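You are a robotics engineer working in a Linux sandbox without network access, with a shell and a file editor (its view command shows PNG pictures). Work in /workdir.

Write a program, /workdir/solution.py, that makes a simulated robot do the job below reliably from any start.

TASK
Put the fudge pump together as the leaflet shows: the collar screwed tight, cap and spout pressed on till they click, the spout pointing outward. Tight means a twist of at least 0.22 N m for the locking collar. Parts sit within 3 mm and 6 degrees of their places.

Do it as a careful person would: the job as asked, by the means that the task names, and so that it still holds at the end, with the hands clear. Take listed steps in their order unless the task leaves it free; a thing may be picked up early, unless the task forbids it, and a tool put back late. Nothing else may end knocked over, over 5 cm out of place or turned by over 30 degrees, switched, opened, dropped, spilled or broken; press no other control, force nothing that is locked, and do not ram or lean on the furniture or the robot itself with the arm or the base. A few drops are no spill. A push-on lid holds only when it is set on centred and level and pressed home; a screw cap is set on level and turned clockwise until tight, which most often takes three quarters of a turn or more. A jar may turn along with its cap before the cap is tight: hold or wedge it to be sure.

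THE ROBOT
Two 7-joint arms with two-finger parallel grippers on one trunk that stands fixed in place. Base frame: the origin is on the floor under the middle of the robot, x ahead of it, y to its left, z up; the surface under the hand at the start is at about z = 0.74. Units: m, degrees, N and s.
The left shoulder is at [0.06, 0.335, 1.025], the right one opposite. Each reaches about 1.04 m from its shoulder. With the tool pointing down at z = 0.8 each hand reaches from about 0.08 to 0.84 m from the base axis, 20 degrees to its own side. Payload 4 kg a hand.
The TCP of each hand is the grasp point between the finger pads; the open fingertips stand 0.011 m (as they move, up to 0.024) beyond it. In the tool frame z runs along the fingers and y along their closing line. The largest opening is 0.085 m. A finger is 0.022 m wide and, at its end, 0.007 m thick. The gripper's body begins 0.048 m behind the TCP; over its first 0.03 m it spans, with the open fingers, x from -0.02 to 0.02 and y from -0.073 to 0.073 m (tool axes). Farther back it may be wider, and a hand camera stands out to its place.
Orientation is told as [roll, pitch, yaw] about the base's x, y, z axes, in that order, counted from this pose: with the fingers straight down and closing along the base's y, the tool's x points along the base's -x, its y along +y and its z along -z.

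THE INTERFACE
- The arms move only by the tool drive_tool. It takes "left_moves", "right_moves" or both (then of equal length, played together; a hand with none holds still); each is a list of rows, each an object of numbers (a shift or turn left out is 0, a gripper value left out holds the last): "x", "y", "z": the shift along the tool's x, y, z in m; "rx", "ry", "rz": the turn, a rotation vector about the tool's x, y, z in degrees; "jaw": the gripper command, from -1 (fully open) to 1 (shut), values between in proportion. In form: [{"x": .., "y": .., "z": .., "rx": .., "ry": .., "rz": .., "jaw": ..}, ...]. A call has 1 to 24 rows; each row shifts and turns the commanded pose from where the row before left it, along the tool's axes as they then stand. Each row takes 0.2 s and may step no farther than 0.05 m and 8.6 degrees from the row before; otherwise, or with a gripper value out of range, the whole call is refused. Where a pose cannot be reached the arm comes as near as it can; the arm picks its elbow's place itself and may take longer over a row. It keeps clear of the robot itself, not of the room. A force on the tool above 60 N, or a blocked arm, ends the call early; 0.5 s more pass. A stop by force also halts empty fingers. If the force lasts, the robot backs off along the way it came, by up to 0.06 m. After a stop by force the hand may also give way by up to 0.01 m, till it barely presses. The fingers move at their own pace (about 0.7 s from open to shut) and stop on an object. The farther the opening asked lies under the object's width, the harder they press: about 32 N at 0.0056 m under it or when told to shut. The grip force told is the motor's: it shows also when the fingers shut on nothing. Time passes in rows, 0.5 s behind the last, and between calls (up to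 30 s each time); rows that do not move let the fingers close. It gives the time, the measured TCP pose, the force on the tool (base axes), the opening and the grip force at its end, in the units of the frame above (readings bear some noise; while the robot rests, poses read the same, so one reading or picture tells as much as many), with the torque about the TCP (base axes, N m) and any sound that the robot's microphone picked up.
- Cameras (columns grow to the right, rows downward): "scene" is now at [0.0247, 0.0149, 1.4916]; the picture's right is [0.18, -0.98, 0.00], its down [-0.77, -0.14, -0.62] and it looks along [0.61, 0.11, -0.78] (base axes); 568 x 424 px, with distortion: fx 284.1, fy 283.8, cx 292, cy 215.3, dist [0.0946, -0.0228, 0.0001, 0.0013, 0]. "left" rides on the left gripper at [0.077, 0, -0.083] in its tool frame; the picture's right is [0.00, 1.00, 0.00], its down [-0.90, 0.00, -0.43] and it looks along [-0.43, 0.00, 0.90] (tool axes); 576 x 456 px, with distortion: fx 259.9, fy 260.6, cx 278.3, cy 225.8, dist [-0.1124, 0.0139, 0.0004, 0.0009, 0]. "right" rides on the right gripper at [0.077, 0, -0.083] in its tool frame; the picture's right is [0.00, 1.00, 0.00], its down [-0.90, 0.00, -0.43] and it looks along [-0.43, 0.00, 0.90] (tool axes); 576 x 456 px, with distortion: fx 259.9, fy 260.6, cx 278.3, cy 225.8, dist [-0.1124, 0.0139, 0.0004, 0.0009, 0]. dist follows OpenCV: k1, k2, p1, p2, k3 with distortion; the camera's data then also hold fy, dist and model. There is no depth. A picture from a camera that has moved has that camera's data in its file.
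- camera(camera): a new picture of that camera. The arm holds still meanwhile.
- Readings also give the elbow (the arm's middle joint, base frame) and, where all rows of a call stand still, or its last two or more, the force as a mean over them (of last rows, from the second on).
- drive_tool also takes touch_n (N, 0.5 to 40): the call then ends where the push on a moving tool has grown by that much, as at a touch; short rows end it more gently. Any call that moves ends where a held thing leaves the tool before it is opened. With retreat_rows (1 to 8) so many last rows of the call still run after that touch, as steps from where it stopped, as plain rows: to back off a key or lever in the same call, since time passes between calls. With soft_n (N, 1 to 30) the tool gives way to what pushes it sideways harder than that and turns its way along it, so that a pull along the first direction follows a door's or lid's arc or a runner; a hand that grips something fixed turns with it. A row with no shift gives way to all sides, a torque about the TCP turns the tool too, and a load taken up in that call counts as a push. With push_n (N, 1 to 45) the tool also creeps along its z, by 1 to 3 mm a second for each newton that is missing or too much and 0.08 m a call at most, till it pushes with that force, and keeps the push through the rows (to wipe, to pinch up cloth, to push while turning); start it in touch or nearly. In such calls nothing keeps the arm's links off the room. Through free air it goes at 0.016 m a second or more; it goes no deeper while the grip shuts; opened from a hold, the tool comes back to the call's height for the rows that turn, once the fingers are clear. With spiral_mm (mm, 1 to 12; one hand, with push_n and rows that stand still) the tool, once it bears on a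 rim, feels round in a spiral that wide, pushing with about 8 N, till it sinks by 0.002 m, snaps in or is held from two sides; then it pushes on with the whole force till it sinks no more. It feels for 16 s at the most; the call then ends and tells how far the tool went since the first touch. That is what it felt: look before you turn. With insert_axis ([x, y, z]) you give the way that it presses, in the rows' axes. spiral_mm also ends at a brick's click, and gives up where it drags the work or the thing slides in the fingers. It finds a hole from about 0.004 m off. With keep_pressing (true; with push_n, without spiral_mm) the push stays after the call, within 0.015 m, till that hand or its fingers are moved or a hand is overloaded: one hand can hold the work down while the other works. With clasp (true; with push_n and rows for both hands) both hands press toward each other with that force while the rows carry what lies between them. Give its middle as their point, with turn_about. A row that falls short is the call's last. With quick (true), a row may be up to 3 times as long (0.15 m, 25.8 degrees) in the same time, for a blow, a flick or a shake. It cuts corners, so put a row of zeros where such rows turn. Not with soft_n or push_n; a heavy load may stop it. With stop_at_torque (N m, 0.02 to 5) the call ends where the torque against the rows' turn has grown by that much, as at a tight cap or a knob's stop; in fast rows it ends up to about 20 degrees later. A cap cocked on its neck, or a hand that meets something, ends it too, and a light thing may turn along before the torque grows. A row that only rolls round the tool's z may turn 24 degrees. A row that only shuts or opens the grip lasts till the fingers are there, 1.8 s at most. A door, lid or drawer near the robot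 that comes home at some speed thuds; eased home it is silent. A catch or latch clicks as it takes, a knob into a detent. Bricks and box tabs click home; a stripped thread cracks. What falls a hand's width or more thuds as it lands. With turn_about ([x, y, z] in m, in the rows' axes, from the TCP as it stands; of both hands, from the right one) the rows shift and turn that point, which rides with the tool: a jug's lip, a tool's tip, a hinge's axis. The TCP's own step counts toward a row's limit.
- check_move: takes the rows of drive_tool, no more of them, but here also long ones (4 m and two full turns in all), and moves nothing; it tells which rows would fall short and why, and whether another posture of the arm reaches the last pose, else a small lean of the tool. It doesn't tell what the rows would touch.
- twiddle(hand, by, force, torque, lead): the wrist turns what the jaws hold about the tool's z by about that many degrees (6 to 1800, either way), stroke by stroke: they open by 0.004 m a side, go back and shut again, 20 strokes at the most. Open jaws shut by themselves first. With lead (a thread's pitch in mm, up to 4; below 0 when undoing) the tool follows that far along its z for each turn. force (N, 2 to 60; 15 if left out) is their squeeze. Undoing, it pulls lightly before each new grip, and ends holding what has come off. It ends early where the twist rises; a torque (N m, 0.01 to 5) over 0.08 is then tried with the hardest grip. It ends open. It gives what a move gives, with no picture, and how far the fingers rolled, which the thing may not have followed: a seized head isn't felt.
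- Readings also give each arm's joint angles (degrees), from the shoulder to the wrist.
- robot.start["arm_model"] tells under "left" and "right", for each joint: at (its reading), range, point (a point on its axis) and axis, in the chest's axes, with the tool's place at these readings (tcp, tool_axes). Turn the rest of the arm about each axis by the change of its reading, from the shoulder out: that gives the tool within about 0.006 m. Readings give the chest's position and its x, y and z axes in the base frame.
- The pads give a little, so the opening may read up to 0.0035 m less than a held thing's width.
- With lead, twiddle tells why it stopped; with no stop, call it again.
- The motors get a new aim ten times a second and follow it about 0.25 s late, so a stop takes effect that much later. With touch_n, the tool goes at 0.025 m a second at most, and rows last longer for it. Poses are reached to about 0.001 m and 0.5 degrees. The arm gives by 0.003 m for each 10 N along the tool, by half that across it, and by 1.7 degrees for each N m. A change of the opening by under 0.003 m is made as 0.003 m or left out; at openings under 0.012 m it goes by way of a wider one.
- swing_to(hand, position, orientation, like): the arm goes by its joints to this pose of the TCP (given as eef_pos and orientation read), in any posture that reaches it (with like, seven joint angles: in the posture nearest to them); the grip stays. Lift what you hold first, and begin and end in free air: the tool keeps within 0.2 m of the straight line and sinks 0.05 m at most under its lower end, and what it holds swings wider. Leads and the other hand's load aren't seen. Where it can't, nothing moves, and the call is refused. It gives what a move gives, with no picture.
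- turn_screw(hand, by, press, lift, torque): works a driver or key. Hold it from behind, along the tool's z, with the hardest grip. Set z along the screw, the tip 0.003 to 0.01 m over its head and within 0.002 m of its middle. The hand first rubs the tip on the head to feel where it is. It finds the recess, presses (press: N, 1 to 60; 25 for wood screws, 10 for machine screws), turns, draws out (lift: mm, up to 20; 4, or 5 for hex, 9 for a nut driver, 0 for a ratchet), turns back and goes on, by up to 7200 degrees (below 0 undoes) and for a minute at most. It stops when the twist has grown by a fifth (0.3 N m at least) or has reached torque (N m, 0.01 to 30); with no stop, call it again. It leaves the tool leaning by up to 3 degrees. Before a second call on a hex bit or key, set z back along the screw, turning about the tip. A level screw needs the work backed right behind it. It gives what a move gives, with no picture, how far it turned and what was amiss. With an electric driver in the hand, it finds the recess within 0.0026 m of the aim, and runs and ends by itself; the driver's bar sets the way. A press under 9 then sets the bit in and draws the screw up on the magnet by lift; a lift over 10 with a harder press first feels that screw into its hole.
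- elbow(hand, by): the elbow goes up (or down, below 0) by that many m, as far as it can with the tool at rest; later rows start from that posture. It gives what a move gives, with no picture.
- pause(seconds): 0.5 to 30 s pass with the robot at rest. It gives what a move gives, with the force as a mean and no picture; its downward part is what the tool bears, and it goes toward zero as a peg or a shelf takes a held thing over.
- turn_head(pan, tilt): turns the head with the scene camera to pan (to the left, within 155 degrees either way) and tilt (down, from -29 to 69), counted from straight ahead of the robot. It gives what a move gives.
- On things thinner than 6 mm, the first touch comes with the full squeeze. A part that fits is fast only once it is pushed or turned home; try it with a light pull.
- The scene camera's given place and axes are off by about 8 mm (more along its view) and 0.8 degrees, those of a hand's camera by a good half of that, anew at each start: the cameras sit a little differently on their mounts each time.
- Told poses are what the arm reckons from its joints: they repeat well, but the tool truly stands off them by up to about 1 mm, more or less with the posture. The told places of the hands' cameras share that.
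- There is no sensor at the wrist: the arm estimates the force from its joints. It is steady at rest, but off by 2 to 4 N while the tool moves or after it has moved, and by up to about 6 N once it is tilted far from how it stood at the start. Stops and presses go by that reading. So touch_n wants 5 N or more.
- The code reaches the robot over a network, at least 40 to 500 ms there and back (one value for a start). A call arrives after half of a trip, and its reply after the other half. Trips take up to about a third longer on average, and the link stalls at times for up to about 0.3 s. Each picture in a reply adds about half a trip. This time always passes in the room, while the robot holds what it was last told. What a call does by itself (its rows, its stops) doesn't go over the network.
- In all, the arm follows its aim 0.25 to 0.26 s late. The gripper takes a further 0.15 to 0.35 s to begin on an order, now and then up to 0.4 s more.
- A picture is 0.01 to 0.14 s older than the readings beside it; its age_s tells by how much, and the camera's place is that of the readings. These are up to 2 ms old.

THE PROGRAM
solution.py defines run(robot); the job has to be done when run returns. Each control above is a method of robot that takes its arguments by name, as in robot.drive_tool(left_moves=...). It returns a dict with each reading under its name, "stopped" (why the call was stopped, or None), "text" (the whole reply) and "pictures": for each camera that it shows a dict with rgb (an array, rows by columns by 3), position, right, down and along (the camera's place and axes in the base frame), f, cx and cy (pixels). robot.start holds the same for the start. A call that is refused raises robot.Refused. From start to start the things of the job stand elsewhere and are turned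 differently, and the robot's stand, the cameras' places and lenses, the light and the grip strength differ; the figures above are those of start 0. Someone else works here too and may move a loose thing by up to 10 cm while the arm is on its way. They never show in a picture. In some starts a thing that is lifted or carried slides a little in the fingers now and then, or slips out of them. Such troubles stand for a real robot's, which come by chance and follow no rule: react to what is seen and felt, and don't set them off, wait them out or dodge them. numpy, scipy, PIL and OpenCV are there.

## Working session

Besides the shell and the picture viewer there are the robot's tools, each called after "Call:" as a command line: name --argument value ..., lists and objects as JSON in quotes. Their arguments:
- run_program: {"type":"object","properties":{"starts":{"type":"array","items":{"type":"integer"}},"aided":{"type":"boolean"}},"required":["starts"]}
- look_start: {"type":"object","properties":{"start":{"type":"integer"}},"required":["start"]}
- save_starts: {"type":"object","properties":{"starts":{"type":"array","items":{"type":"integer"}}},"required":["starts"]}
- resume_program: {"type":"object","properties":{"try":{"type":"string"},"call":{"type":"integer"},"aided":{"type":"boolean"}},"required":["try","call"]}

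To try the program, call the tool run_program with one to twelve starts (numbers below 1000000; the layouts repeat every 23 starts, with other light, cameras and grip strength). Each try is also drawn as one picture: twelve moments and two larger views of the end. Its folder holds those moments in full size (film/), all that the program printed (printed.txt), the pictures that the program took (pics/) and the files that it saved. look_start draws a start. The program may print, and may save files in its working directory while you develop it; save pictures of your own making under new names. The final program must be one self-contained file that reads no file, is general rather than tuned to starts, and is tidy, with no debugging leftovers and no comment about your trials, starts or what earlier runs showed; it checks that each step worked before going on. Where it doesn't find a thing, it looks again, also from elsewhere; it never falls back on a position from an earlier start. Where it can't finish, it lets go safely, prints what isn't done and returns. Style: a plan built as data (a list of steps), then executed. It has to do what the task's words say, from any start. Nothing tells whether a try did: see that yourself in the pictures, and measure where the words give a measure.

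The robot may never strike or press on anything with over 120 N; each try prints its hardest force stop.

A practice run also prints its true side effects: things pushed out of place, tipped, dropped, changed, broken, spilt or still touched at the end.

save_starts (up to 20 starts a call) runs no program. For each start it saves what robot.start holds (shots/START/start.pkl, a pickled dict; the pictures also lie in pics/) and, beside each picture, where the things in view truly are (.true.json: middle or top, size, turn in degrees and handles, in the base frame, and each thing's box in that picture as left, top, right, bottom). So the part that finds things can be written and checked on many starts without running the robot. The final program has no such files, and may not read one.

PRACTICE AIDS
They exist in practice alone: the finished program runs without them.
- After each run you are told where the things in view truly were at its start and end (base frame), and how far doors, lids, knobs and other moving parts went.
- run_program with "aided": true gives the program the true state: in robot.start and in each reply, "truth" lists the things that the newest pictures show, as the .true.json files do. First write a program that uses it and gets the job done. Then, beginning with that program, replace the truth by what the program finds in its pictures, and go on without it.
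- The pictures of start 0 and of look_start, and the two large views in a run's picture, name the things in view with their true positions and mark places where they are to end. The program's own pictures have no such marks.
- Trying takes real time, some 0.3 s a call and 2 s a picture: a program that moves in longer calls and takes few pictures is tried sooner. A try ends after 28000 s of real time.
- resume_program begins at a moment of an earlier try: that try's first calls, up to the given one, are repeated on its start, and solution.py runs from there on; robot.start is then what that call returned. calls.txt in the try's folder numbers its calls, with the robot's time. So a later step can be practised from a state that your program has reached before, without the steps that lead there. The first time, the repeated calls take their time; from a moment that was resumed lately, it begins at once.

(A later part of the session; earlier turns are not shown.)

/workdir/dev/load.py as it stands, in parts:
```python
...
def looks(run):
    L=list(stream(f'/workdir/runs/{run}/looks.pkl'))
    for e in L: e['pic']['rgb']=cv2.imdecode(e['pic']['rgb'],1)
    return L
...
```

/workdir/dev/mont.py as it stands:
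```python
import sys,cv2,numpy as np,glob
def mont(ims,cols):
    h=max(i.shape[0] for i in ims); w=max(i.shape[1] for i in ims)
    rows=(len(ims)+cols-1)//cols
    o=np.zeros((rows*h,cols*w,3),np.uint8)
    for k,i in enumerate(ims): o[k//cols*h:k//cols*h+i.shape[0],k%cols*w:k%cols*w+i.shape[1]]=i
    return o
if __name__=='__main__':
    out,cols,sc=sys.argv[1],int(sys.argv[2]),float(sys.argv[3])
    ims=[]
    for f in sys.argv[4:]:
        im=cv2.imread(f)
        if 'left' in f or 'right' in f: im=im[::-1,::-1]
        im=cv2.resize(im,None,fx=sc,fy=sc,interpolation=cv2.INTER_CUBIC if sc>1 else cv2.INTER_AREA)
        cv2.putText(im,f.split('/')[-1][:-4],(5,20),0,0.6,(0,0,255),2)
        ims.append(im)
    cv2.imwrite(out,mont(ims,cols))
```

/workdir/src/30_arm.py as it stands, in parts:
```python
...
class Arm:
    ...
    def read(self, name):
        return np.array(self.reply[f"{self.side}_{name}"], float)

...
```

```bash
cd /workdir && cat src/50_job*
```

```text
# ---------------------------------------------------------------- doing the job

TOUCH = 7             # the rise in force that counts as a touch, in N
BEARING = 30          # how hard the hand bears on the collar while it turns it, in N
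TIGHT = 0.26          # the twist from which the collar counts as tight, in N m
STROKE = 120          # how far the collar is turned in one grip, in degrees
LEAD = 2              # how far it sinks with each turn, in mm


class Worker:
    """Gets about, looks at things, and takes and leaves them."""

    def __init__(self, robot, things):
        self.arms = [Arm(robot, "left"), Arm(robot, "right")]
        self.scene = Scene(things)
        self.pump = self.scene.pump
        self.planner = Planner(self.scene, self.arms)
        self.views = []

    def travel(self, arm, goal, swivel=0):
        for other in self.arms:
            if other is not arm:
                self.park(other)
        self.move(arm, goal, swivel)

    def move(self, arm, goal, swivel):
        *vias, last = self.planner.route(arm, goal, swivel)
        for via in vias:
            if min(np.abs(via - arm.joints).max(), np.abs(via - last).max()) > 1:
                arm.swing(via)
        arm.swing(last, goal)
        arm.rest()

    def park(self, arm):
        if not arm.parked:
            self.move(arm, frame(leaning(0, 10), (0.36, 1.4 * arm.shoulder[1], 1.02)), 0)
            arm.parked = True

    def survey(self):
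        """Pictures of the whole table."""
        views, height = [], 0.93 + max(self.pump.shape.skin[:, 2].max() - 0.12, 0)
        stops = [(0.41, 0.13), (0.56, 0.13), (0.71, 0.13), (0.71, 0.39), (0.56, 0.39), (0.41, 0.39)]
        for arm in self.arms:
            shots = []
            for x, y in stops:
                place = (x - 0.01 * self.planner.whim, 0.03 + y * np.sign(arm.shoulder[1]), height)
                self.travel(arm, frame(leaning(0, 10 + (x > 0.7) * (15 + 200 * (height - 0.93))), place))
                arm.open_wide()
                shots.append((arm.picture(), arm.pose))
            if arm.mount is MOUNT:
                arm.mount = calibrated_mount([picture for picture, _ in shots])
            views += [View(picture, tool, arm.mount, OPEN) for picture, tool in shots]
        return views

    def take_stock(self, *_):
        """Finds the things whose places are not known."""
        self.views = []
        views = self.survey()
        self.scene.update(views)
        for thing in self.scene.things:
            if thing.pose is None:
                self.scene.find(thing, views)
        if self.pump.pose is None:
            raise Setback("the pump's body is not to be seen")

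    def look_round(self, point, skip, count=3, straight=False):
        """New views of a point, by which all things in sight but those to skip are followed."""
        self.views = []
        for choice in self.planner.viewpoints(point, skip, count, straight):
            self.travel(choice.arm, choice.tool, choice.swivel)
            choice.arm.open_wide()
            self.views.append(choice.arm.look())
        if not self.views:
            raise Setback("there is no place to look from")
        self.scene.update(self.views, skip)

    def inspect(self, thing):
        """Finds a thing anew from close by: first where it was, then further off, then anywhere."""
        for _ in range(4):
            if thing.pose is None:
                self.take_stock()
            if thing.pose is None:
                break
            place = thing.place
            self.look_round(place, [thing])
            if not self.scene.find(thing, self.views, nearby=True):
                thing.forget()
            elif np.linalg.norm(thing.place - place) < 0.025:
                return
        raise Setback(f"the {thing.name} is not to be seen")

    def sight_pump(self, views):
        """Corrects the pump's pose."""
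        self.pump.pose[2, 3] = TABLE
        if self.scene.gone(self.pump, views):
            self.scene.find(self.pump, views, nearby=True)
            raise Setback("the pump has been moved")
        self.scene.refit(self.pump, views)
        self.pump.pose = levelled(self.pump.pose)

    def sight_load(self, arm, view):
        """Corrects where the held part sits between the fingers, which may have let it slide or swing."""
        part, pivot, views = arm.load, arm.handle.middle, [view.exclude([])]
        shape, pose = part.gripped or part.shape, arm.pose @ arm.held
        closing, along = arm.pose[:3, 1], (pose @ arm.handle.pose)[:3, 2]
        axes = np.c_[np.cross(closing, along), closing, along]
        sigmas = np.array([3, 0.3, 2, 0.3, 6 * bool(part.tilts), 4 * (not part.round)]) + 0.01
        slid = climbed(shape.seen_from(pose, view), pose[None], views, sigmas, np.repeat([4, 2.5, 1.5], 4),
                       pivot, axes, stiffness=0.01)[0][0]
        fits = [refined(shape, start, views, 0.4 * sigmas, pivot, axes) for start in (pose, slid)]
        stayed, moved = (likeness(shape.seen_from(fit, view), fit[None], views, 1.0)[0] for fit in fits)
        part.pose = fits[int(moved > max(1.1 * stayed, stayed + 0.03))]
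        arm.held = inverse(arm.pose) @ part.pose

    def grasp(self, part, choice, handle, pose):
        """Comes to a handle, looks once more, shuts the fingers on it and lifts the part."""
        arm, part.pose = choice.arm, pose
        self.travel(arm, backed(choice.tool, STANDOFF + 0.01), choice.swivel)
        arm.jaw(handle.width * MM + SLACK)
        view = arm.look()
        if self.scene.update([view], [part]) or self.scene.gone(part, [view]):
            raise Setback("something has been moved")
        self.scene.refit(part, self.views + [view])
        if part.round:
            part.pose = unspun(pose, part.pose, handle.middle)
        tool = unspun(pose, part.pose, handle.middle) @ inverse(pose) @ choice.tool
        arm.reach(backed(tool, 0.025))
        if arm.glide(tool, 0.005, touch_n=TOUCH + 1):
            if arm.miss(tool) > 3 * MM:
                raise Setback(f"the fingers met something on the way to the {part.name}")
            arm.glide(raised(arm.pose, 1.5 * MM))
        elif arm.miss(tool) > 0.8 * MM:
            arm.glide(tool)
        arm.jaw(0)
        if not handle.fits(arm.opening):
            raise Setback(f"the fingers did not shut on the {part.name} as they should")
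        arm.load, arm.handle, arm.misses = part, handle, 0
        arm.held = handle.squared(inverse(arm.pose) @ part.pose)
        self.lift(arm)
        return arm

    def lift(self, arm):
        """Raises the hand straight up till it and its load are clear of everything."""
        rises = np.arange(0.03, 0.15, 0.01)
        clear = self.scene.room(raised(arm.pose, rises[:, None]), arm.bulk(8 * MM), [arm.load]) > 0
        arm.glide(raised(arm.pose, rises[np.argmax(clear)]), 0.01)
        arm.check_load()

    def carry_over(self, arm, goal):
        """Brings the load to where the camera sees the goal; gives the index of the pose chosen."""
        choice = self.planner.placing(arm, arm.load, arm.handle, arm.held, goal)
        if not np.isfinite(choice.cost):
            raise Setback(f"the {arm.load.name} cannot be set down as it sits in the hand")
        self.travel(arm, stood_back(raised(goal.poses[choice.index], goal.rise) @ inverse(arm.held)), choice.swivel)
        arm.check_load()
        return choice.index

    def set_down(self, arm):
        """Leaves the load on a free place of the table."""
        goal = self.planner.table_goal(arm.load, arm.handle, arm.held)
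        pose = goal.poses[self.carry_over(arm, goal)]
        self.sight_load(arm, arm.look())
        arm.reach(raised(pose, goal.rise) @ inverse(arm.held), 2 * MM)
        idle = arm.upthrust()
        arm.glide(raised(pose, -4 * MM) @ inverse(arm.held), 0.003, touch_n=TOUCH)
        arm.release(idle)

    def move_aside(self, part):
        found = self.planner.picking(part, aside=True)
        if not found:
            raise Setback(f"the {part.name} cannot be grasped where it lies")
        self.set_down(self.grasp(part, *found))

    def holder(self, part):
        return next((arm for arm in self.arms if arm.load is part), None)

    def recover(self):
        """After a setback: notes what the hands still hold, and takes them back from whatever they are at."""
        for arm in self.arms:
            if arm.parked:
                continue
            arm.rest()
            hemmed = self.planner.gaps(arm, arm.joints[None])[0][0] < 0.012
            if arm.load:
                arm.load.pose = arm.pose @ arm.held
                if not arm.handle.fits(arm.opening):
                    arm.load.pose[2, 3], arm.load = TABLE, None
            if hemmed and arm.load:
                self.lift(arm)
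            elif hemmed:
                arm.jaw(min(arm.opening + SLACK * (arm.read("finger_force") > 3), OPEN))
                arm.glide(backed(arm.pose, STANDOFF), 0.01)

    def stand_clear(self, *_):
        for arm in self.arms:
            if arm.load:
                self.set_down(arm)
        for arm in self.arms:
            self.park(arm)


class Fitter(Worker):
    """The actions that the plan names. Each can be run again after a setback, and leaves out what is done."""

    def on_seat(self, part, height, yaw=0):
        return self.pump.pose @ part.seat.local(height, yaw)

    def near_seat(self, part):
        return part.pose is not None and np.linalg.norm((part.pose - self.on_seat(part, 0))[:2, 3]) < 0.03

    def sight_seat(self, part):
        """Looks for a part on its seat; gives its height over home and its yaw, or None if it is not there."""
        seat, before = part.seat, part.pose
        part.pose = self.on_seat(part, seat.home, heading(before[:3, 0]) - heading(self.pump.pose[:3, 0]))
        self.look_round(part.place, [part, self.pump], 1 if seat.drops else 3, seat.drops)
        self.sight_pump(self.views)
        home, views = self.on_seat(part, seat.home), [view.exclude([]) for view in self.views]
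        shape = part.shape if seat.drops else part.shape.plus(self.pump.shape, inverse(seat.local(seat.home)), False)
        rises, yaws = (0,) if seat.drops else (0, 3, 6, 9), (0,) if part.round else range(0, 360, 6)
        starts = np.array([raised(home, rise * MM) @ spin(yaw) for rise in rises for yaw in yaws])
        starts = starts[np.argsort(-likeness(shape, starts, views, 2))[:4]]
        sigmas = (0.7, 0.7, 0 if seat.drops else 1.5, 0, 0, 0 if part.round else 3)
        fits, scores = climbed(shape, starts, views, sigmas, np.repeat([2, 1.4, 1], 3), np.zeros(3))
        fit = fits[scores.argmax()]
        rise = (fit - home)[2, 3]
        if scores.max() < seat.sure or not -5 * MM < rise < 10 * MM:
            part.pose = before
            return None
        part.pose = fit
        return rise, wrapped(heading(fit[:3, 0]) - heading(home[:3, 0]))

    def take(self, part):
        """Grasps a part that is not on its seat yet, if need be by way of a free place on the table."""
        seat, arm = part.seat, self.holder(part)
        if arm and arm.misses < 2:
            return
        if arm:
            self.set_down(arm)
        seen = self.near_seat(part) and self.sight_seat(part)
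        if seen and (seat.drops or seen[0] < (seat.end - seat.home + 3) * MM) and (part.clicked or not seat.click):
            return
        for _ in range(4):
            if not seen:
                self.inspect(part)
            found, seen = self.planner.picking(part), None
            if found:
                return self.grasp(part, *found)
            self.move_aside(part)
        raise Setback(f"the {part.name} cannot be brought to the pump")

    def gauge(self, ball):
        """The fingers tell which of the two balls it is."""
        arm = self.holder(ball)
        if arm:
            ball.seat, ball.gripped = SMALL_VALVE if arm.opening < arm.handle.width * MM else LARGE_VALVE

    def make_room(self, *_):
        """Moves aside the parts that the finished pump would hem in."""
        finished = Thing("finished pump", FINISHED, (0, 0, 0), pose=self.pump.pose)
        for part in self.scene.known():
            if part.seat and np.linalg.norm((part.place - self.pump.place)[:2]) < 0.2:
                self.scene.things.append(finished)
                hemmed = not self.planner.picking(part, aside=True)
                self.scene.things.remove(finished)
                if hemmed:
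                    self.inspect(part)
                    self.move_aside(part)

    def rod_offset(self, view):
        """How far the top of the plunger's rod stands beside the barrel's axis."""
        top = self.pump.pose @ shift(np.array([BARREL, 0, ROD_TOP]) * MM)
        fit = climbed(ROD, top[None], [view], (1.5, 1.5, 0, 0, 0, 0), (2, 2, 1.5, 1, 1), np.zeros(3))[0][0]
        return (refined(ROD, fit, [view], (1, 1, 0.2, 0.5, 0.5, 0.01), np.zeros(3)) - top)[:3, 3] * (1, 1, 0)

    def line_up(self, arm):
        """Brings the load to just over its last mouth; gives its yaw there."""
        part, seat = arm.load, arm.load.seat
        yaw = seat.yaws[self.carry_over(arm, self.planner.seat_goal(part))]
        view = arm.look()
        self.sight_load(arm, view)
        if len(seat.mouths) == 1:
            self.sight_pump([view])
        offset = shift(self.rod_offset(view) if seat.mouths == (ROD_TOP,) else np.zeros(3))
        for mouth in seat.mouths:
            arm.reach(offset @ self.on_seat(part, mouth + 9, yaw) @ inverse(arm.held))
            arm.check_load()
            view = arm.look()
            self.sight_load(arm, view)
            if mouth != seat.mouths[0]:
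                self.pump.pose = levelled(refined(self.pump.shape, self.pump.pose, [view],
                                                  (1, 1, 0.2, 0.01, 0.01, 1), self.pump.pivot))
            arm.reach(offset @ self.on_seat(part, mouth + 4, yaw) @ inverse(arm.held), 0.4 * MM)
        return yaw

    def put(self, part):
        """Lowers a held part onto its seat and leaves it there."""
        arm, seat = self.holder(part), part.seat
        if not arm:
            return
        arm.misses += 1
        end = self.on_seat(part, seat.end, self.line_up(arm)) @ inverse(arm.held)
        idle, arm.sounds = arm.upthrust(), ""
        arm.glide(end if seat.drops else raised(end, -5 * MM), 0.003, touch_n=TOUCH)
        if arm.above(end) > 3 * MM and seat.feel and not arm.heard_click():
            arm.feel()
        if seat.click and arm.above(end) < seat.snag:
            arm.press(seat.click)
        short, part.clicked = arm.above(end), arm.heard_click()
        if not part.clicked and (short > seat.snag or seat.click):
            arm.ease(idle)
            raise Setback(f"the {part.name} stopped {short / MM:.1f} mm short of its seat")
        arm.release(idle)

    def wind(self, arm, axis, idle):
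        """Turns the gripped collar on by a stroke; tells whether it is tight.

        The torque reading is rough, so each stop is put to the test by a few small turns more.
        """
        start, left = heading(arm.pose[:3, 0]), STROKE
        arm.drive([{}] * 5, push_n=BEARING)
        while left > 10 and arm.orbit(axis, -left, push_n=BEARING, stop_at_torque=0.28):
            arm.drive([{}] * 5, push_n=BEARING)
            torques = []
            for _ in range(3):
                arm.orbit(axis, -4, push_n=BEARING)
                torques.append(arm.torque())
            if np.mean(torques) - idle > TIGHT:
                return True
            left = STROKE - (start - heading(arm.pose[:3, 0])) % 360
        return False

    def tighten(self, collar):
        """Screws the collar down, bearing on it so that the body cannot turn along."""
        seat, handle = collar.seat, collar.handles[0]
        opening, yaws = handle.width * MM + 2 * SLACK, np.arange(0.0, 360, 15)
        grip = backed(frame(leaning(0, 0), (handle.span[0] + 1) * MM * Z), fingertip(handle.width * MM))
        stations = [self.on_seat(collar, seat.end, yaws - turned) @ grip for turned in np.linspace(0, STROKE + 12, 3)]
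        costs = self.planner.crowding(stations[0], opening, [collar])
        choice = cheapest(self.planner.options(self.arms, [raised(stations[0], 0.025), *stations], costs))
        if not np.isfinite(choice.cost):
            raise Setback("the collar cannot be reached from above")
        arm, torques, tight = choice.arm, [], False
        self.travel(arm, choice.tool, choice.swivel)
        arm.jaw(opening)
        idle = arm.upthrust()
        for height in np.maximum(seat.end - np.arange(15) * STROKE / 360 * LEAD, seat.home):
            self.sight_pump([arm.look()])
            torques.append(arm.torque())
            arm.reach(self.on_seat(collar, height, yaws[choice.index]) @ grip, 0.8 * MM)
            torques.append(arm.torque())
            arm.jaw(0)
            if not handle.fits(arm.opening):
                raise Setback("the fingers did not shut on the collar")
            tight = self.wind(arm, self.on_seat(collar, 0)[:3, 3], np.mean(torques))
            arm.ease(idle)
            arm.jaw(opening)
            if tight:
                break
        arm.glide(raised(arm.pose, 0.025), 0.01)
        if not tight:
            raise Setback("the collar does not come tight")

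    def turn_spout(self, spout):
        """Turns the spout outward on its tube by its level pipe, and presses it home if the grip allows."""
        seen, width = self.sight_seat(spout), 12 * MM
        if not seen:
            raise Setback("the spout is not on its tube")
        centre, off = self.on_seat(spout, spout.seat.end), seen[1]
        along, side, lean = np.array(list(product((7, 20, 32), (0, 180), (0, 15, 30, -15)))).T
        grips = backed(frame(leaning(side, lean), np.c_[along, 0 * along, 0 * along + 57] * MM), 0.013)
        stations = [centre @ spin(off * share) @ grips for share in (1, 0.5, 0)]
        costs = (along > 7) * 5 + np.abs(lean) / 15
        costs += sum(self.planner.crowding(station, width + SLACK, [spout]) for station in stations)
        choice = cheapest(self.planner.options(self.arms, [backed(stations[0], STANDOFF), *stations], costs))
        if not np.isfinite(choice.cost):
            raise Setback("the spout cannot be reached from above")
        arm = choice.arm
        self.travel(arm, choice.tool, choice.swivel)
        arm.jaw(width + SLACK)
        arm.reach(stations[0][choice.index], step=0.006, touch_n=TOUCH + 3)
        idle, arm.sounds = arm.upthrust(), ""
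        arm.jaw(0)
        if abs(arm.opening - width) > 3 * MM:
            raise Setback("the fingers did not shut on the spout")
        arm.orbit(centre[:3, 3], -off)
        arm.rest()
        if along[choice.index] == 7:
            arm.press(30)
            arm.ease(idle)
        arm.jaw(width + SLACK)
        arm.glide(backed(arm.pose, STANDOFF), 0.01)
        spout.pose = centre
        return arm.heard_click()

    def click_outward(self, spout):
        if not any(self.turn_spout(spout) for _ in range(3)):
            raise Setback("the spout does not click")

    def accept(self, part):
        """Checks by sight that a part sits at home; from then on it counts as a piece of the pump."""
        seen = self.sight_seat(part)
        if not seen or seen[0] > part.seat.play * MM or abs(seen[1]) > 6 and not part.round:
            raise Setback(f"the {part.name} is not seen in its place")
        if not part.seat.drops:
            self.pump.shape = self.pump.shape.plus(part.shape, part.seat.local(part.seat.home))
        self.scene.things.remove(part)
```

```bash
cd /workdir && cat src/60_plan* dev/devtail.py dev/build.py dev/tr.sh dev/ed.py
```

```text
# ---------------------------------------------------------------- the plan

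LARGE_VALVE = Seat(BARREL, 15, (NECK_TOP,), NECK_TOP + 1, drops=True, sure=1.1), Shape().ball(9)
SMALL_VALVE = Seat(TUBE, 94, (TUBE_TOP,), TUBE_TOP + 1, drops=True, sure=1.45), Shape().ball(7)


def inventory():
    """The things on the table, in the order in which they are searched for: the plainest to see first."""
    ring = dict(shape=RING, anchor=(0, 0, 7), tilts=(30, 90), sure=0.3, flips=True,
                handles=(Handle(25.7, (0, 14), (1.5, 3, 5), 35, (0, 180, 90)),))
    ball = dict(shape=BALL, anchor=(0, 0, 8), grid=2.5, sure=0.6, seat=LARGE_VALVE[0],
                handles=(Handle(15.8, (6, 9), (1.5, 3, 4.5), 0),))
    return [
        Thing("leaflet", LEAFLET, (20, 0, 40), rolls=120, grid=6, facing=30),
        Thing("small board", SMALL_BOARD, (0, 0, 8), rolls=60, grid=7),
        Thing("large board", LARGE_BOARD, (0, 0, 8), rolls=60, grid=7),
        Thing("body", BODY, (BARREL, 0, NECK_TOP), rolls=24, grid=5),
        Thing("cover", COVER, (-54.5, 0, 12), (9,), rolls=36, grid=5, round=False,
              seat=Seat(BARREL + 6.5, 100, (ROD_TOP, NECK_TOP), feel=False, yaws=(0,)),
              handles=(Handle(14.8, (3, 19), (5, 7), 12, foot=(-54.5, 0, 0),
                              bearings=(0, 20, -20, 40, -40, 180, 160, -160, 140, -140)),)),
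        Thing("first ring", seat=Seat(BARREL, 138, (ROD_TOP,)), **ring),
        Thing("second ring", seat=Seat(BARREL, 152, (ROD_TOP,)), **ring),
        Thing("cap", CAP, (0, 0, 23), (70, 180), sure=0.3, seat=Seat(BARREL, 176, (ROD_TOP,), click=16),
              handles=(Handle(37.1, (18, 28), (10, 13), 35, (0, 70)), Handle(22.6, (0, 17), (-6, -9), None, (70,)))),
        Thing("collar", COLLAR, (0, 0, 25), (10, 110, 180), grid=4, seat=Seat(BARREL, 104, (ROD_TOP,), 110, play=1.2),
              handles=(Handle(39.2, (20, 34), (21, 23), 35, (0, 90)), Handle(53.2, (0, 19), (2, -6), None, (0, 90)))),
        Thing("plunger", PLUNGER, (0, 0, 9), (96,), seat=Seat(BARREL, 72, (NECK_TOP,)),
              handles=(Handle(11.5, (70, 116), (75, 92), 35, (0, 96)), Handle(11.5, (20, 70), (24, 40), None, (0, 96)),
                       Handle(33.8, (0, 18), (-2, 2), None, (96,)))),
        Thing("spout", SPOUT, (0, 0, 10), (98, -98), rolls=45, round=False,
              seat=Seat(TUBE, 104, (TUBE_TOP,), 105.5, sure=0.25, yaws=tuple(range(-105, 106, 15)), yaw_cost=0.01),
              handles=(Handle(28.8, (1, 21), (3, 6), 82, (100,)), Handle(11.9, (22, 50), (25,), 82, (100,)),
                       Handle(11.9, (10, 42), (12, 18), None, (90,), foot=(0, 0, 61.6), pitch=87.7))),
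        Thing("spring", SPRING, (0, 0, 25), (90,), rolls=3, sure=0.28, flips=True,
              seat=Seat(BARREL, 22, (NECK_TOP,), 91, drops=True, sure=0.4),
              handles=(Handle(33.1, (25, 50), (30, 34), 35, (0, 180, 90)),)),
        Thing("first ball", **ball),
        Thing("second ball", **ball),
    ]


# The leaflet's steps: what is to be done, with which part, and by which actions.
PLAN = [
    ("find the parts", None, ("take_stock",)),
    ("drop one valve ball in", "first ball", ("take", "gauge", "put", "accept")),
    ("drop the other valve ball in", "second ball", ("take", "gauge", "put", "accept")),
    ("put the spring in", "spring", ("take", "put", "accept")),
    ("put the plunger in", "plunger", ("take", "put", "accept")),
    ("make room round the pump", None, ("make_room",)),
    ("put the cover on", "cover", ("take", "put", "accept")),
    ("screw the collar on tight", "collar", ("take", "put", "tighten", "accept")),
    ("put the first ring on", "first ring", ("take", "put", "accept")),
    ("put the second ring on", "second ring", ("take", "put", "accept")),
    ("press the cap on", "cap", ("take", "put", "accept")),
    ("press the spout on, pointing outward", "spout", ("take", "put", "click_outward", "accept")),
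]
LAST_STEP = ("take the hands away", None, ("stand_clear",))


def attempt(fitter, step, tries=6):
    """Carries a step out, trying again after setbacks; tells whether it is done."""
    what, name, actions = step
    for count in range(tries):
        try:
            fitter.planner.whim = 0.7 * count
            if count:
                fitter.recover()
            for action in actions:
                getattr(fitter, action)(fitter.scene.named.get(name))
            return True
        except Setback as setback:
            print(f"{what}: {setback}")
    return False


def run(robot):
    fitter, steps = Fitter(robot, inventory()), list(PLAN)
    while steps and attempt(fitter, steps[0]):
        steps.pop(0)
    if not attempt(fitter, LAST_STEP, 3):
        print("The hands could not be taken away.")
    print("Not done: " + "; ".join(step[0] for step in steps) if steps else "The pump is put together.")


# ======== development only
import pickle as _pk, time as _tm
np.set_printoptions(precision=1, suppress=True, linewidth=250)
_LOG=[]; _TXT=open('trace.txt','w'); _ST={'step':'','truth':{},'n':0,'job':None}
def _say(*a):
    print(*a,file=_TXT,flush=True)
def _truth(r):
    for t in r.get('truth') or []: _ST['truth'][t['name']]=t
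_call=Arm.call
def _c(self,control,**a):
    _ST['n']+=1
    try: s=_call(self,control,**a)
    except Setback as e: _say('  REFUSED',str(e)[:300]); raise
    r=self.reply; h=self.side; m=a.get(h+'_moves'); ex={k:v for k,v in a.items() if k not in(h+'_moves','hand','position','orientation','like','seconds','insert_axis')}
    if 'push_n' in a and r.get('truth'): ex['T']=[(t['yaw'],t['centre'][2]) for t in r['truth'] if t['name'] in('locking collar','pump body')]
    if s: s=s.replace(' hand)',')').replace('the force on the tool changed by as much as was asked','TOUCH').replace('the torque grew by the amount asked','TORQUE').split('; the comm')[0]
    if control!='pause' or r.get('heard'):
        _say(f"  {_ST['n']} t{r['time']:.0f} {h[0]} {control[:5]}",len(m) if m else '',('jaw' if m and 'jaw' in m[0] else ''),ex or '',self.pose[:3,3]*1000,'F',self.read('contact_force'),'Mz %.2f'%self.read('moment')[2],'w %.1f'%(self.opening*1000),(s or '')[:90],r.get('heard') or '',self.joints.round().astype(int) if control=='swing_to' else '')
    return s
Arm.call=_c
def _pic(self):
    self.rest(); _ST['n']+=1
    r=self.robot.camera(camera=self.side); p=r['pictures'][self.side]; _truth(r)
    q=dict(p); q['rgb']=cv2.imencode('.png',p['rgb'])[1]
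    job=_ST['job']
    e=dict(n=_ST['n'],step=_ST['step'],side=self.side,pic=q,tool=self.pose,mount=self.mount,w=self.opening,truth=r.get('truth'),load=self.load and self.load.name,held=self.held,poses={t.name:None if t.pose is None else t.pose.copy() for t in job.scene.things})
    with open('looks.pkl','ab') as f: _pk.dump(e,f)
    _say(f"  {_ST['n']} picture"); return p
Arm.picture=_pic
_TN={'body':'pump body','cover':'pump cover','cap':'plunger cap','collar':'locking collar','plunger':'pump plunger','spout':'pump spout','spring':'pump spring','small board':'small drying board','large board':'large drying board'}
def _err(th,pose=None):
    pose=th.pose if pose is None else pose
    ts=[t for t in _ST['last'] if t['name']==_TN.get(th.name) or ('ball' in th.name and 'ball' in t['name']) or (th.name.endswith(' ring') and 'portion' in t['name'])] if _ST.get('last') else []
    if pose is None or not ts: return 'at %s'%(None if pose is None else pose[:3,3]*1000)
    def d(t): return (carry(pose,np.array([(.024,0,.035) if 'spout' in t['name'] else (0,0,.008) if 'ball' in t['name'] else (0,0,t['size'][2]/2)]))[0]-t['centre'])*1000
    t=min(ts,key=lambda t:np.linalg.norm(d(t)))
    return f"err {d(t)} tilt {tilt(pose):.1f}/{t['tilt']}"+('' if th.round and th.name!='body' else f" yaw {wrapped(heading(pose[:3,0])-t['yaw']):.1f}")
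_tr=_truth
def _truth(r):
    if r.get('truth'):
        keep=[t for t in _ST.get('last',[]) if t['name'] not in [u['name'] for u in r['truth']]]
        _ST['last']=r['truth']+keep
_cl=climbed
def climbed(*a,**k):
    r=_cl(*a,**k); _ST['score']=r[1].max(); return r
_se=searched
def searched(thing,views,area,floor):
    t=_tm.time(); p,s=_se(thing,views,area,floor); _say(f' searched {thing.name} {len(views)}v {np.ptp(area,axis=0)[0]:.2f} score {s.max(initial=0):.2f}',_err(thing,p[s.argmax()]) if len(p) else None,f'{_tm.time()-t:.1f}s'); return p,s
def _wrap(cls,name,after):
    f=getattr(cls,name)
    def g(self,*a,**k):
        t=_tm.time(); r=f(self,*a,**k); x=after(self,r,*a,**k)
        if x: _say(' '+name,x,f'{_tm.time()-t:.1f}s' if cls is Planner else '')
        return r
    setattr(cls,name,g)
_wrap(Scene,'refit',lambda s,r,th,v:f'{th.name} {_err(th)}')
_wrap(Scene,'gone',lambda s,r,th,v:r and th.name)
_wrap(Fitter,'sight_load',lambda s,r,arm,v:f'{arm.load.name} {_err(arm.load)} like {likeness(arm.load.shape,arm.load.pose[None],[v],1.)[0]:.2f} held {arm.held[:3,3]*1000} {np.degrees(np.arctan2(arm.held[0,2],-arm.held[2,2])):.1f}')
_wrap(Fitter,'rod_offset',lambda s,r,v:f"{r*1000} {_err(s.scene.named['plunger'],shift(r/2)@s.pump.pose@shift((-.012,0,.072)))}")
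_wrap(Fitter,'sight_seat',lambda s,r,p:f'{p.name} score {_ST["score"]:.2f} '+('None' if r is None else f'dz {r[0]*1000:.1f} yaw {r[1]:.1f} {_err(p)}'))
_wrap(Fitter,'wind',lambda s,r,arm,ax,idle:f'{r} idle {idle:.2f}')
_wrap(Arm,'above',lambda s,r,t:f'{r*1000:.1f}')
_wrap(Planner,'picking',lambda s,r,p,aside=False:f'{p.name} aside={aside} NONE' if not r else f'{p.name} aside={aside} {r[0].arm.side} cost {r[0].cost:.1f} swivel {r[0].swivel} w {r[1].width} lean {np.degrees(np.arctan2((inverse(r[0].tool)@r[2])[0,2],-(inverse(r[0].tool)@r[2])[2,2])):.0f} bearing {heading(r[0].tool[:3,0]+r[0].tool[:3,2]):.0f}')
_att=attempt
def attempt(job,step,tries=6):
    _ST['job']=job; _ST['step']=step[0]; _say('==',step[0],_ST['n'])
    with open('states.pkl','ab') as f: _pk.dump(dict(n=_ST['n'],step=step[0],poses={t.name:t.pose for t in job.scene.things},mounts=[a.mount for a in job.arms],parked=[a.parked for a in job.arms],seats={t.name:t.seat is SMALL_VALVE[0] for t in job.scene.named.values()}),f)
    if STOP and step[0].startswith(STOP): raise SystemExit
    return _att(job,step,min(tries,TRIES))
_init=Setback.__init__
def _si(self,m): _say(' SETBACK',m[:200]); _init(self,m)
Setback.__init__=_si
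_run=run
def run(robot):
    try:
        if RESUME: return _resume(robot)
        _run(robot)
    except SystemExit: pass
def _resume(robot):
    job,steps=Fitter(robot,inventory()),list(PLAN); st=RESUME; _ST['n']=st['n']
    while steps[0][0]!=st['step']:
        w,p,a=steps.pop(0)
        if p:
            part=job.scene.named[p]; job.scene.things.remove(part)
            if not part.seat.drops: job.pump.shape=job.pump.shape.plus(part.shape,part.seat.local(part.seat.home))
    for t in job.scene.things: t.pose=None if st['poses'][t.name] is None else np.array(st['poses'][t.name])
    for a,m,p in zip(job.arms,st['mounts'],st['parked']): a.mount=np.array(m); a.parked=p
    while steps and attempt(job,steps[0]): steps.pop(0)
    attempt(job,LAST_STEP,3); print('left',len(steps))
import glob,sys,pickle,numpy as np
# build.py [final] | [STOP=..] [TRIES=..] [RESUME=run:step-prefix]
s='\n\n\n'.join(open(f).read().strip('\n') for f in sorted(glob.glob('/workdir/src/*.py')))+'\n'
o=dict(a.split('=',1) for a in sys.argv[1:] if '=' in a)
def stream(f):
    with open(f,'rb') as h:
        while True:
            try: yield pickle.load(h)
            except EOFError: return
if 'final' not in sys.argv:
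    R=None
    if 'RESUME' in o:
        run,pre=o['RESUME'].split(':'); R=[x for x in stream(f'/workdir/runs/{run}/states.pkl') if x['step'].startswith(pre)][0]
        R['poses']={k:None if v is None else v.tolist() for k,v in R['poses'].items()}; R['mounts']=[m.tolist() for m in R['mounts']]; print('resume at call',R['n'])
    s+=open('/workdir/dev/devtail.py').read()+f"\nSTOP={o.get('STOP','')!r}\nTRIES={o.get('TRIES',6)}\nRESUME={R!r}\n"
open('/workdir/solution.py','w').write(s); compile(s,'solution.py','exec'); print(s.count('\n'),'lines')
#!/bin/bash
# tr.sh run step [width]: the trace of one step
awk -v p="== $2" 'index($0,"== ")==1{on=index($0,p)==1} on' /workdir/runs/$1/trace.txt | sed -E 's/ +/ /g; s/\[ /[/g; s/ \]/]/g; s/ Mz [-0-9.]+//' | cut -c1-${3:-150}
def edit(p,*pairs):
    p='/workdir/src/'+p; s=open(p).read()
    for a,b in pairs:
        assert s.count(a)==1,(p,a,s.count(a)); s=s.replace(a,b)
    open(p,'w').write(s)
def between(p,a,b,new):
    p='/workdir/src/'+p; s=open(p).read(); i=s.index(a); j=s.index(b,i) if b else len(s); open(p,'w').write(s[:i]+new+s[j:])
```

```bash
cd /workdir && dev/tr.sh 021_start45 "put the cover" 170 | head -120
```

```text
== put the cover on 370
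 371 t634 l swing [468. -2.6 936.9] F [0. -0.5 -0.3] w 40.8 [31 50 -1 53 -12 97 -31]
 372 t636 l swing [575.4 150.7 922.9] F [-1.6 0.5 -0.4] w 40.8 [17 40 1 72 -6 71 -20]
 373 t639 l swing [615.4 330. 935.7] F [0.5 0.7 -0.3] w 40.8 [1 29 0 91 2 45 -9]
 374 t640 l swing [615.5 329.5 894.7] F [-0.7 1.4 0.4] w 40.8 [2 32 1 95 2 38 -9]
 376 t643 l drive 1 jaw [615.3 329.4 894.8] F [-0.8 1.3 0.4] w 85.3 
 379 picture
 380 t648 l swing [598.8 469. 894.9] F [-0.7 -0.2 0.2] w 85.3 [-16 32 0 94 -4 39 12]
 383 picture
 384 t653 l swing [607.1 399.1 1010.5] F [-0.9 -0.4 -3.1] w 85.3 [-7 24 1 84 -1 56 2]
 387 picture
 searched cover 3v 0.04 score 0.66 err [0.5 0.1 0.8] tilt 9.7/10 yaw -0.8 0.5s
 searched cover 3v 0.28 score 0.66 err [0.4 0.2 0.7] tilt 10.3/10 yaw -0.7 1.3s
 refit cover err [0.3 0.2 1.] tilt 10.0/10 yaw -0.5 
 picking cover aside=False left cost 1.4 swivel 0 w 14.8 lean 12 bearing -103 1.0s
 388 t666 l swing [659.7 430.7 899.6] F [0.9 0.4 -1.6] w 85.3 [-20 53 0 54 -20 81 130]
 389 t667 l swing [659.7 430.6 826.6] F [0.8 1.7 1.3] w 85.3 [-19 57 0 58 -21 73 134]
 391 t670 l drive 1 jaw [659.9 430.7 826.5] F [0.6 2.1 1.1] w 27.2 
 394 picture
 refit cover err [0.2 0.1 1.] tilt 10.0/10 yaw -0.4 
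 395 t674 l drive 2 [659.6 420.4 797.3] F [-0.6 1.3 1.7] w 27.2 
 397 t677 l drive 1 [659.1 418.7 797.6] F [-0.6 0.9 -0.1] w 27.2 
 399 t679 l drive 1 [659.9 420.6 798.2] F [-1.2 0.5 -1.4] w 27.2 
 401 t682 l drive 6 {'touch_n': 8} [659. 410. 774.8] F [0. 0.6 -0.2] w 27.2 
 403 t685 l drive 1 jaw [659. 410.6 775.] F [-0.1 0.9 -0.1] w 14.9 
 405 t688 l drive 4 [658.8 410.7 804.9] F [0.8 -0.2 -1.6] w 14.9 
 407 t691 l swing [659.4 411.3 916.5] F [-0.2 -0.3 -2.5] w 14.9 [-18 52 -2 53 -19 83 128]
 408 t694 l swing [593.2 124.9 975.4] F [0.9 0.6 -1.6] w 14.9 [16 36 2 70 -14 72 80]
 409 t696 l swing [649.1 105.4 974.9] F [-2.9 5. -0.5] w 14.9 [15 46 0 52 -12 80 77]
 412 picture
 sight_load cover err [-0.1 -0.6 0.2] tilt 19.0/19 yaw -0.4 like 0.56 held [39.2 0.4 58.4] 30.6 
 413 t700 l drive 4 [649.4 56. 969.6] F [-1.6 3. -0.7] w 14.9 
 415 t703 l drive 1 [649.3 56.7 969.5] F [0.1 1.9 1.2] w 14.9 
 418 picture
 sight_load cover err [-0.8 -0.1 0.3] tilt 2.2/2 yaw 0.3 like 0.54 held [38. 0.2 60.1] 32.9 
 419 t707 l drive 1 [650. 57.9 963.1] F [-0.1 2.4 0.2] w 14.9 
 421 t709 l drive 1 [649.6 58.9 963.3] F [1.5 1.8 -0.2] w 14.9 
 423 t711 l drive 1 [649.6 57.1 963.2] F [1. 2.4 -0.3] w 14.9 
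 425 t713 l drive 1 [649.5 57.8 963.3] F [0.3 1.5 0.1] w 14.9 
 427 t717 l drive 4 [649.3 57.5 894.6] F [-0.4 1.9 0.6] w 14.9 
 430 picture
 sight_load cover err [2.1 -14.7 -43.7] tilt 4.1/47 yaw 3.1 like 0.13 held [34.2 0.7 62.4] 36.9 
 431 t722 l drive 1 [650.3 57.4 887.9] F [-0.6 0.8 -1.4] w 14.9 
 433 t724 l drive 1 [650.5 58.1 888.9] F [0.2 0.8 -1.] w 14.9 
 435 t728 l drive 9 {'touch_n': 7} [650.1 57.6 864.2] F [0.2 -1.4 2.] w 14.9 
 above -5.1 
 above -5.1 
 437 t730 l drive 1 jaw [650.3 57.8 863.9] F [0. -0.5 0.5] w 26.8 
 439 t734 l drive 5 [649.8 85.8 900.4] F [0.7 -1.7 -1.3] w 26.8 
 441 t736 l swing [650. 85.5 937.2] F [0.7 -0.5 -1.2] w 26.8 [-2 48 -15 68 -29 63 94]
 442 t742 l swing [571.7 7.9 936.3] F [0. 1.6 -0.5] w 26.8 [33 35 0 80 2 50 -8]
 443 t743 l swing [572. 7.8 894.7] F [0.6 -0.5 1.8] w 26.8 [33 38 0 83 2 44 -8]
 445 t746 l drive 1 jaw [572.1 7.7 894.5] F [0.6 -0.6 2.] w 85.3 
 448 picture
 449 t751 l swing [633.4 133.2 894.8] F [0.3 -0.1 -0.6] w 85.3 [17 38 -1 83 -2 44 10]
 452 picture
 453 t756 l swing [602.8 70.8 1010.6] F [-0.3 0. -1.7] w 85.3 [25 31 0 73 0 61 1]
 456 picture
 refit body err [0.3 -0.4 -0.] tilt 0.0/0 yaw 1.4 
 sight_seat cover score 0.12 None 
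 SETBACK the cover is not seen in its place
 458 t762 l swing [603.7 71. 894.5] F [-0.2 0.4 0.3] w 85.3 [25 37 0 84 0 43 1]
 461 picture
 462 t767 l swing [634.2 133.9 1010.3] F [-0.1 0. -0.8] w 85.3 [17 32 -2 72 -1 62 8]
 465 picture
 466 t772 l swing [609. -9.9 1009.4] F [-0.8 1.5 0.6] w 85.3 [32 38 0 62 2 66 -7]
 469 picture
 refit body err [-0.8 -1. 0.] tilt 0.0/0 yaw 1.5 
 sight_seat cover score 0.11 None 
 470 t777 l swing [602.6 70.7 894.9] F [-0.9 -0.1 -0.9] w 85.3 [24 37 -2 85 1 43 0]
 473 picture
 474 t782 l swing [572.1 6.9 1009.9] F [-0.8 0.8 -0.7] w 85.3 [32 32 -1 72 3 61 -8]
 477 picture
 478 t787 l swing [669.1 115.6 1009.6] F [0.8 -0.3 1.] w 85.3 [17 38 -2 62 -1 66 8]
 481 picture
 searched cover 3v 0.04 score 0.13 err [3. -49.7 -62.7] tilt 9.0/93 yaw -146.1 0.1s
 searched cover 3v 0.28 score 0.16 err [-0.1 -45.8 -73.5] tilt 0.0/93 yaw 153.3 1.2s
 482 t793 l swing [539.4 121.3 1015.7] F [0.7 0.2 1.3] w 85.3 [24 22 -1 85 3 60 -13]
 483 t795 l swing [402.6 160.1 998.6] F [-0.2 0.4 1.3] w 85.3 [30 7 0 109 6 55 -34]
 486 picture
 487 t800 l swing [553.2 159.9 997.6] F [-0.2 1.4 0.] w 85.3 [21 25 0 85 4 61 -23]
 490 picture
 491 t806 l swing [703.1 159.6 998.4] F [-0.2 0.5 -1.4] w 85.3 [21 29 1 90 27 27 -41]
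 494 picture
 495 t811 l swing [708.5 287.5 988.9] F [1.1 -1.1 -0.3] w 85.3 [5 28 0 92 6 24 -9]
 496 t814 l swing [702.6 420.1 998.9] F [0.1 -0.9 0.9] w 85.3 [-12 27 0 94 -19 22 27]
 499 picture
 500 t820 l swing [552.5 420. 998.6] F [0.5 1.1 -1.5] w 85.3 [-12 22 0 90 -3 59 13]
 503 picture
 504 t825 l swing [402.9 420.5 998.9] F [-0.6 1. 0.6] w 85.3 [-17 3 1 114 -4 54 20]
 507 picture
 508 t829 l swing [359.6 469.6 1020.7] F [-1.4 0.7 -0.7] w 85.3 [-23 -1 7 114 -6 59 33]
 510 t834 r swing [429.4 -303.1 1010.5] F [2.9 -1. 1.1] w 85.3 [6 5 1 108 1 58 -5]
 511 t836 r swing [403. -99.2 998.7] F [0.4 -0.7 0.9] w 85.3 [37 12 -2 103 8 57 -43]
 514 picture
 515 t841 r swing [552.9 -100.2 998.1] F [1.5 -2.4 0.3] w 85.3 [28 28 0 80 5 64 -29]
 518 picture
 519 t847 r swing [703.4 -100.4 998.1] F [-1.1 -0.3 -1.] w 85.3 [28 32 1 84 31 32 -48]
 522 picture
 523 t854 r swing [702.8 -360.5 998.3] F [0.5 -0.5 -0.4] w 85.3 [-4 26 0 96 -6 20 9]
 526 picture
 527 t860 r swing [552.8 -360.3 998.5] F [2.4 -1.3 -0.5] w 85.3 [-4 20 0 91 -1 58 5]
 530 picture
 531 t864 r swing [402.5 -360.1 998.4] F [1.9 0.1 1.2] w 85.3 [-6 1 0 116 -2 53 7]
 534 picture
 searched cover 12v 0.59 score 0.27 err [-0.1 -48.7 -73.5] tilt 0.0/93 yaw 154.3 5.9s
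 SETBACK the cover is not to be seen
 536 t877 r swing [359.6 -467. 1019.7] F [2.4 0.2 1.7] w 85.3 [-18 -2 11 114 -5 59 32]
 538 t881 l swing [412.1 326. 1009.] F [-0.9 2.2 0.4] w 85.3 [-7 3 -8 111 1 57 -2]
 539 t884 l swing [395.9 159.9 997.8] F [-1.8 1. -0.1] w 85.3 [29 7 -2 110 7 55 -35]
 542 picture
 543 t889 l swing [546.6 159.9 998.1] F [0.9 0.9 1.3] w 85.3 [21 24 0 86 4 61 -23]
 546 picture
 547 t894 l swing [696. 160. 997.5] F [0.3 0.2 -0.3] w 85.3 [22 28 1 91 29 27 -43]
 550 picture
 551 t900 l swing [700.9 287.6 987.7] F [0.2 -0.3 2.7] w 85.3 [5 27 0 93 5 24 -9]
 552 t903 l swing [696.3 419.8 998.4] F [1.5 0. 0.2] w 85.3 [-12 26 -1 96 -20 22 28]
 555 picture
 556 t908 l swing [545.6 419.8 998.3] F [-0.6 -0.2 -0.9] w 85.3 [-12 21 0 91 -3 59 13]
 559 picture
```

```bash
cd /workdir && cat dev/load.py dev/c6.py; grep -h "SETBACK\|REFUSED" runs/021*/trace.txt | cut -c1-200 | sort | uniq -c | sort -rn
```

```text
import glob,pickle,time,sys
for f in sorted(glob.glob('/workdir/src/*.py')): exec(compile(open(f).read(),f,'exec'))
np.set_printoptions(precision=2,suppress=True,linewidth=200)
sys.path.insert(0,'/workdir/dev')
from mont import mont
def rpy2R(o): return Rotation.from_euler('xyz',o,degrees=True).as_matrix()@np.diag([-1.,1,-1])
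def logviews(run,start,mode='eef'):
    L=[e for e in pickle.load(open(f'/workdir/runs/{run}/log.pkl','rb')) if e[1]!='scene']
    M={}
    for h in('left','right'):
        ps=[e[2] for e in L if e[1]==h and e[4][h+'_gripper_width']>.0845]
        if len(ps)<3: ps=[pickle.load(open(f'/workdir/shots/{start}/start.pkl','rb'))['pictures'][h]]
        M[h]=calibrated_mount(ps[:8])
    out=[]
    for n,c,p,t,r in L:
        T=frame(rpy2R(r[c+'_orientation']),r[c+'_eef_pos']) if mode=='eef' else frame(np.c_[p['right'],p['down'],p['along']],p['position'])@inverse(MOUNT)
        v=View(p,T,M[c],r[c+'_gripper_width']); v.rgb=p['rgb']; v.truth=t or []; v.side=c; v.w=r[c+'_gripper_width']; out.append(v)
    return out,M
def draw(v,items,X0=None,half=.05,size=420,mask=False):
    im=np.ascontiguousarray(v.rgb[...,::-1]).copy()
    if mask: im[~v.free]=im[~v.free]*.7+np.array([60,0,60])
    if X0 is None: c=v.rgb.shape[1]/2+.5j*v.rgb.shape[0]; s=size/v.rgb.shape[1]; wh=(size,int(v.rgb.shape[0]*s))
    else:
        l=carry(inverse(v.pose),np.array([X0])); c=v.lens.pixels(l)[0]; s=size/2/(half/l[0,2]*260); wh=(size,size)
    o=wh[0]/2+.5j*wh[1]
    im=cv2.warpAffine(im,np.array([[-s,0,o.real+s*c.real],[0,-s,o.imag+s*c.imag]]),wh,flags=cv2.INTER_CUBIC)
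    for sh,pose in items:
        rel=inverse(v.pose)@pose; P,_=sh.outline(inverse(rel)[:3,3]); q=v.lens.pixels(carry(rel,P)); q=q[v.at(~v.hand,q)]
        for u in o-s*(q-c): cv2.circle(im,(int(u.real*8),int(u.imag*8)),9,(0,0,255),-1,cv2.LINE_AA,3)
    return im
NAMES={'large valve ball':'BALL','small valve ball':'BALL','pump spring':'SPRING','pump plunger':'PLUNGER','pump cover':'COVER','portion ring':'RING','locking collar':'COLLAR','plunger cap':'CAP','pump spout':'SPOUT','pump body':'BODY','fudge pump leaflet':'LEAFLET','large drying board':'LARGE_BOARD','small drying board':'SMALL_BOARD'}
def tcentre(t):
    return np.array({'pump spout':(.024,0,.035)}.get(t['name'],(0,0,t['size'][2]/2)))
def tposes(t):
    """candidate poses from a truth entry"""
    c=tcentre(t)
    if t['name']=='fudge pump leaflet':
        R=turn(Z,t['yaw']+90); return frame(R,np.r_[t['centre'][:2],TABLE]-R@(.0965,0,0))[None]
    if t['tilt']<1 or 'ball' in t['name']: R=turn(Z,t['yaw'])[None]
    else:
        R=np.array([turn(turn(Z,a)@X,t['tilt'])@turn(Z,b) for a in range(0,360,6) for b in (range(0,360,6) if t['name'] in('pump spout','pump cover') else [0])])
        if t['name'] in('pump spout','pump cover'): R=R[np.abs(wrapped(heading(R[:,:,0])-t['yaw']))<6]
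    return frame(R,np.array(t['centre'])-R@c)
def tfit(t,views):
    sh=globals()[NAMES[t['name']]]; P=tposes(t)
    p=P[np.argmax(likeness(sh,P,views,1.5))] if len(P)>1 else P[0]
    return sh,p
def fscore(sh,pose,views,blur=1.):
    tot=n=0
    for v in views:
        if not hasattr(v,'ev'): v.ev={}
        k=(sh.colour,blur)
        if k not in v.ev: v.ev[k]=v.evidence(sh.colour,blur)
        rel=inverse(v.pose)@pose; P,T=sh.outline(inverse(rel)[:3,3]); px,nm=v.lens.edges(carry(rel,P),T@rel[:3,:3].T)
        f=sampled(v.ev[k],px[None])[0]; n2=nm*nm
        tot+=(f[:,0]*n2.real+f[:,1]*n2.imag).sum(); n+=f[:,3].sum()
    return tot/(n+1)
def near(V,c,n):
    c=np.array(c)
    d=[np.linalg.norm(v.pose[:3,3]-c) if v.at(~v.hand,v.lens.pixels(carry(inverse(v.pose),c[None])))[0] and carry(inverse(v.pose),c[None])[0,2]>.03 else 9 for v in V]
    return [V[i] for i in np.argsort(d)[:n] if d[i]<9]
def stream(f):
    with open(f,'rb') as h:
        while True:
            try: yield pickle.load(h)
            except EOFError: return
def looks(run):
    L=list(stream(f'/workdir/runs/{run}/looks.pkl'))
    for e in L: e['pic']['rgb']=cv2.imdecode(e['pic']['rgb'],1)
    return L
def mkview(e,mount=None):
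    v=View(e['pic'],e['tool'],e['mount'] if mount is None else mount,e['w']); v.rgb=e['pic']['rgb']; v.truth=e['truth'] or []; v.side=e['side']; v.e=e; return v
def surveyviews(L):
    M={h:calibrated_mount([e['pic'] for e in L[:12] if e['side']==h]) for h in('left','right')}
    return [mkview(e,M[e['side']]) for e in L[:12]],M
def rss():
    return [int(re.search(k+r':\s+(\d+)',s).group(1))//1024 for k in('VmRSS','VmHWM')]
TN={'body':'pump body','cover':'pump cover','cap':'plunger cap','collar':'locking collar','plunger':'pump plunger','spout':'pump spout','spring':'pump spring','small board':'small drying board','large board':'large drying board'}
def alltruth(L):
    out=[]
    for e in L[::-1]:
        for t in e['truth'] or []:
            if not any(u['name']==t['name'] and (t['name']!='portion ring' or np.linalg.norm(np.subtract(u['centre'],t['centre']))<.01) for u in out): out.append(t)
    return out
def err(th,T,pose=None):
    pose=th.pose if pose is None else pose
    ts=[t for t in T if t['name']==TN.get(th.name) or ('ball' in th.name and 'ball' in t['name']) or (th.name.endswith(' ring') and 'portion' in t['name'])]
    if pose is None or not ts: return None
    def d(t): return (carry(pose,np.array([(.024,0,.035) if 'spout' in t['name'] else (0,0,.008) if 'ball' in t['name'] else (0,0,t['size'][2]/2)]))[0]-t['centre'])*1000
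    t=min(ts,key=lambda t:np.linalg.norm(d(t)))
    return np.r_[d(t),tilt(pose),t['tilt'],wrapped(heading(pose[:3,0])-t['yaw'])]
exec(open('/workdir/dev/load.py').read())
# c6.py part half run:n,n ...
inv={t.name:t for t in inventory()}; name=sys.argv[1]; half=float(sys.argv[2]); ims=[]
for a in sys.argv[3:]:
    run=a.split(':')[0]; es=[e for e in looks(run) if e['load']==name]
    for k in map(int,a.split(':')[1].split(',')):
        e=es[k]; v=mkview(e); p=e['tool']@e['held']; sh=inv[name].shape
        c=carry(p,np.array([inv[name].pivot]))[0]
        ims.append(np.vstack([draw(v,[],c,half,330),draw(v,[(sh,p)],c,half,330,True)]))
cv2.imwrite('/workdir/pics/c6.png',np.hstack(ims))
      3  SETBACK swing_to was refused: it found no way there; nothing moved
      3   REFUSED swing_to was refused: it found no way there; nothing moved
      2  SETBACK the plunger stopped 42.0 mm short of its seat
      2  SETBACK the plunger has slipped out of the fingers
      2  SETBACK the cover is not to be seen
      2  SETBACK the arm was stopped on its way
      1  SETBACK the spring stopped 24.4 mm short of its seat
      1  SETBACK the spring stopped 14.8 mm short of its seat
      1  SETBACK the plunger stopped 42.7 mm short of its seat
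      1  SETBACK the plunger stopped 41.7 mm short of its seat
      1  SETBACK the plunger stopped 41.1 mm short of its seat
      1  SETBACK the plunger stopped 40.8 mm short of its seat
      1  SETBACK the plunger stopped 40.6 mm short of its seat
      1  SETBACK the plunger stopped 40.4 mm short of its seat
      1  SETBACK the hand was stopped on its way
      1  SETBACK the cover is not seen in its place
      1  SETBACK something has been moved
```

```bash
cd /workdir && python dev/c6.py cover 0.1 021_start45:0,1,2 && python - <<'E'
exec(open('/workdir/dev/load.py').read())
L=looks('021_start45')
for e in L:
    if 405<e['n']<460:
        print(e['n'],[(t['name'][:12],t['centre'],t['tilt'],t['yaw']) for t in e['truth'] if t['name'] in('pump cover','pump body','pump plunger')])
E
```

```text
412 [('pump plunger', [0.654, -0.011, 0.872], 13, 120.0), ('pump cover', [0.649, 0.052, 0.934], 19, -90.0), ('pump body', [0.65, -0.012, 0.798], 0, -90.0)]
418 [('pump plunger', [0.664, -0.05, 0.882], 30, 122.0), ('pump cover', [0.65, -0.007, 0.946], 2, -90.0), ('pump body', [0.655, -0.031, 0.811], 17, -91.0)]
430 [('pump plunger', [0.653, -0.011, 0.872], 13, 120.0), ('pump cover', [0.647, 0.009, 0.914], 47, -93.0), ('pump body', [0.651, -0.012, 0.798], 0, -91.0)]
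448 [('pump plunger', [0.651, -0.001, 0.871], 0, 120.0), ('pump cover', [0.654, 0.035, 0.823], 93, 74.0), ('pump body', [0.651, -0.012, 0.798], 0, -91.0)]
452 [('pump plunger', [0.651, -0.001, 0.871], 0, 120.0), ('pump cover', [0.654, 0.035, 0.823], 93, 74.0), ('pump body', [0.651, -0.012, 0.798], 0, -91.0)]
456 [('pump plunger', [0.651, -0.001, 0.871], 0, 120.0), ('pump cover', [0.654, 0.035, 0.823], 93, 74.0), ('pump body', [0.651, -0.012, 0.798], 0, -91.0)]
```

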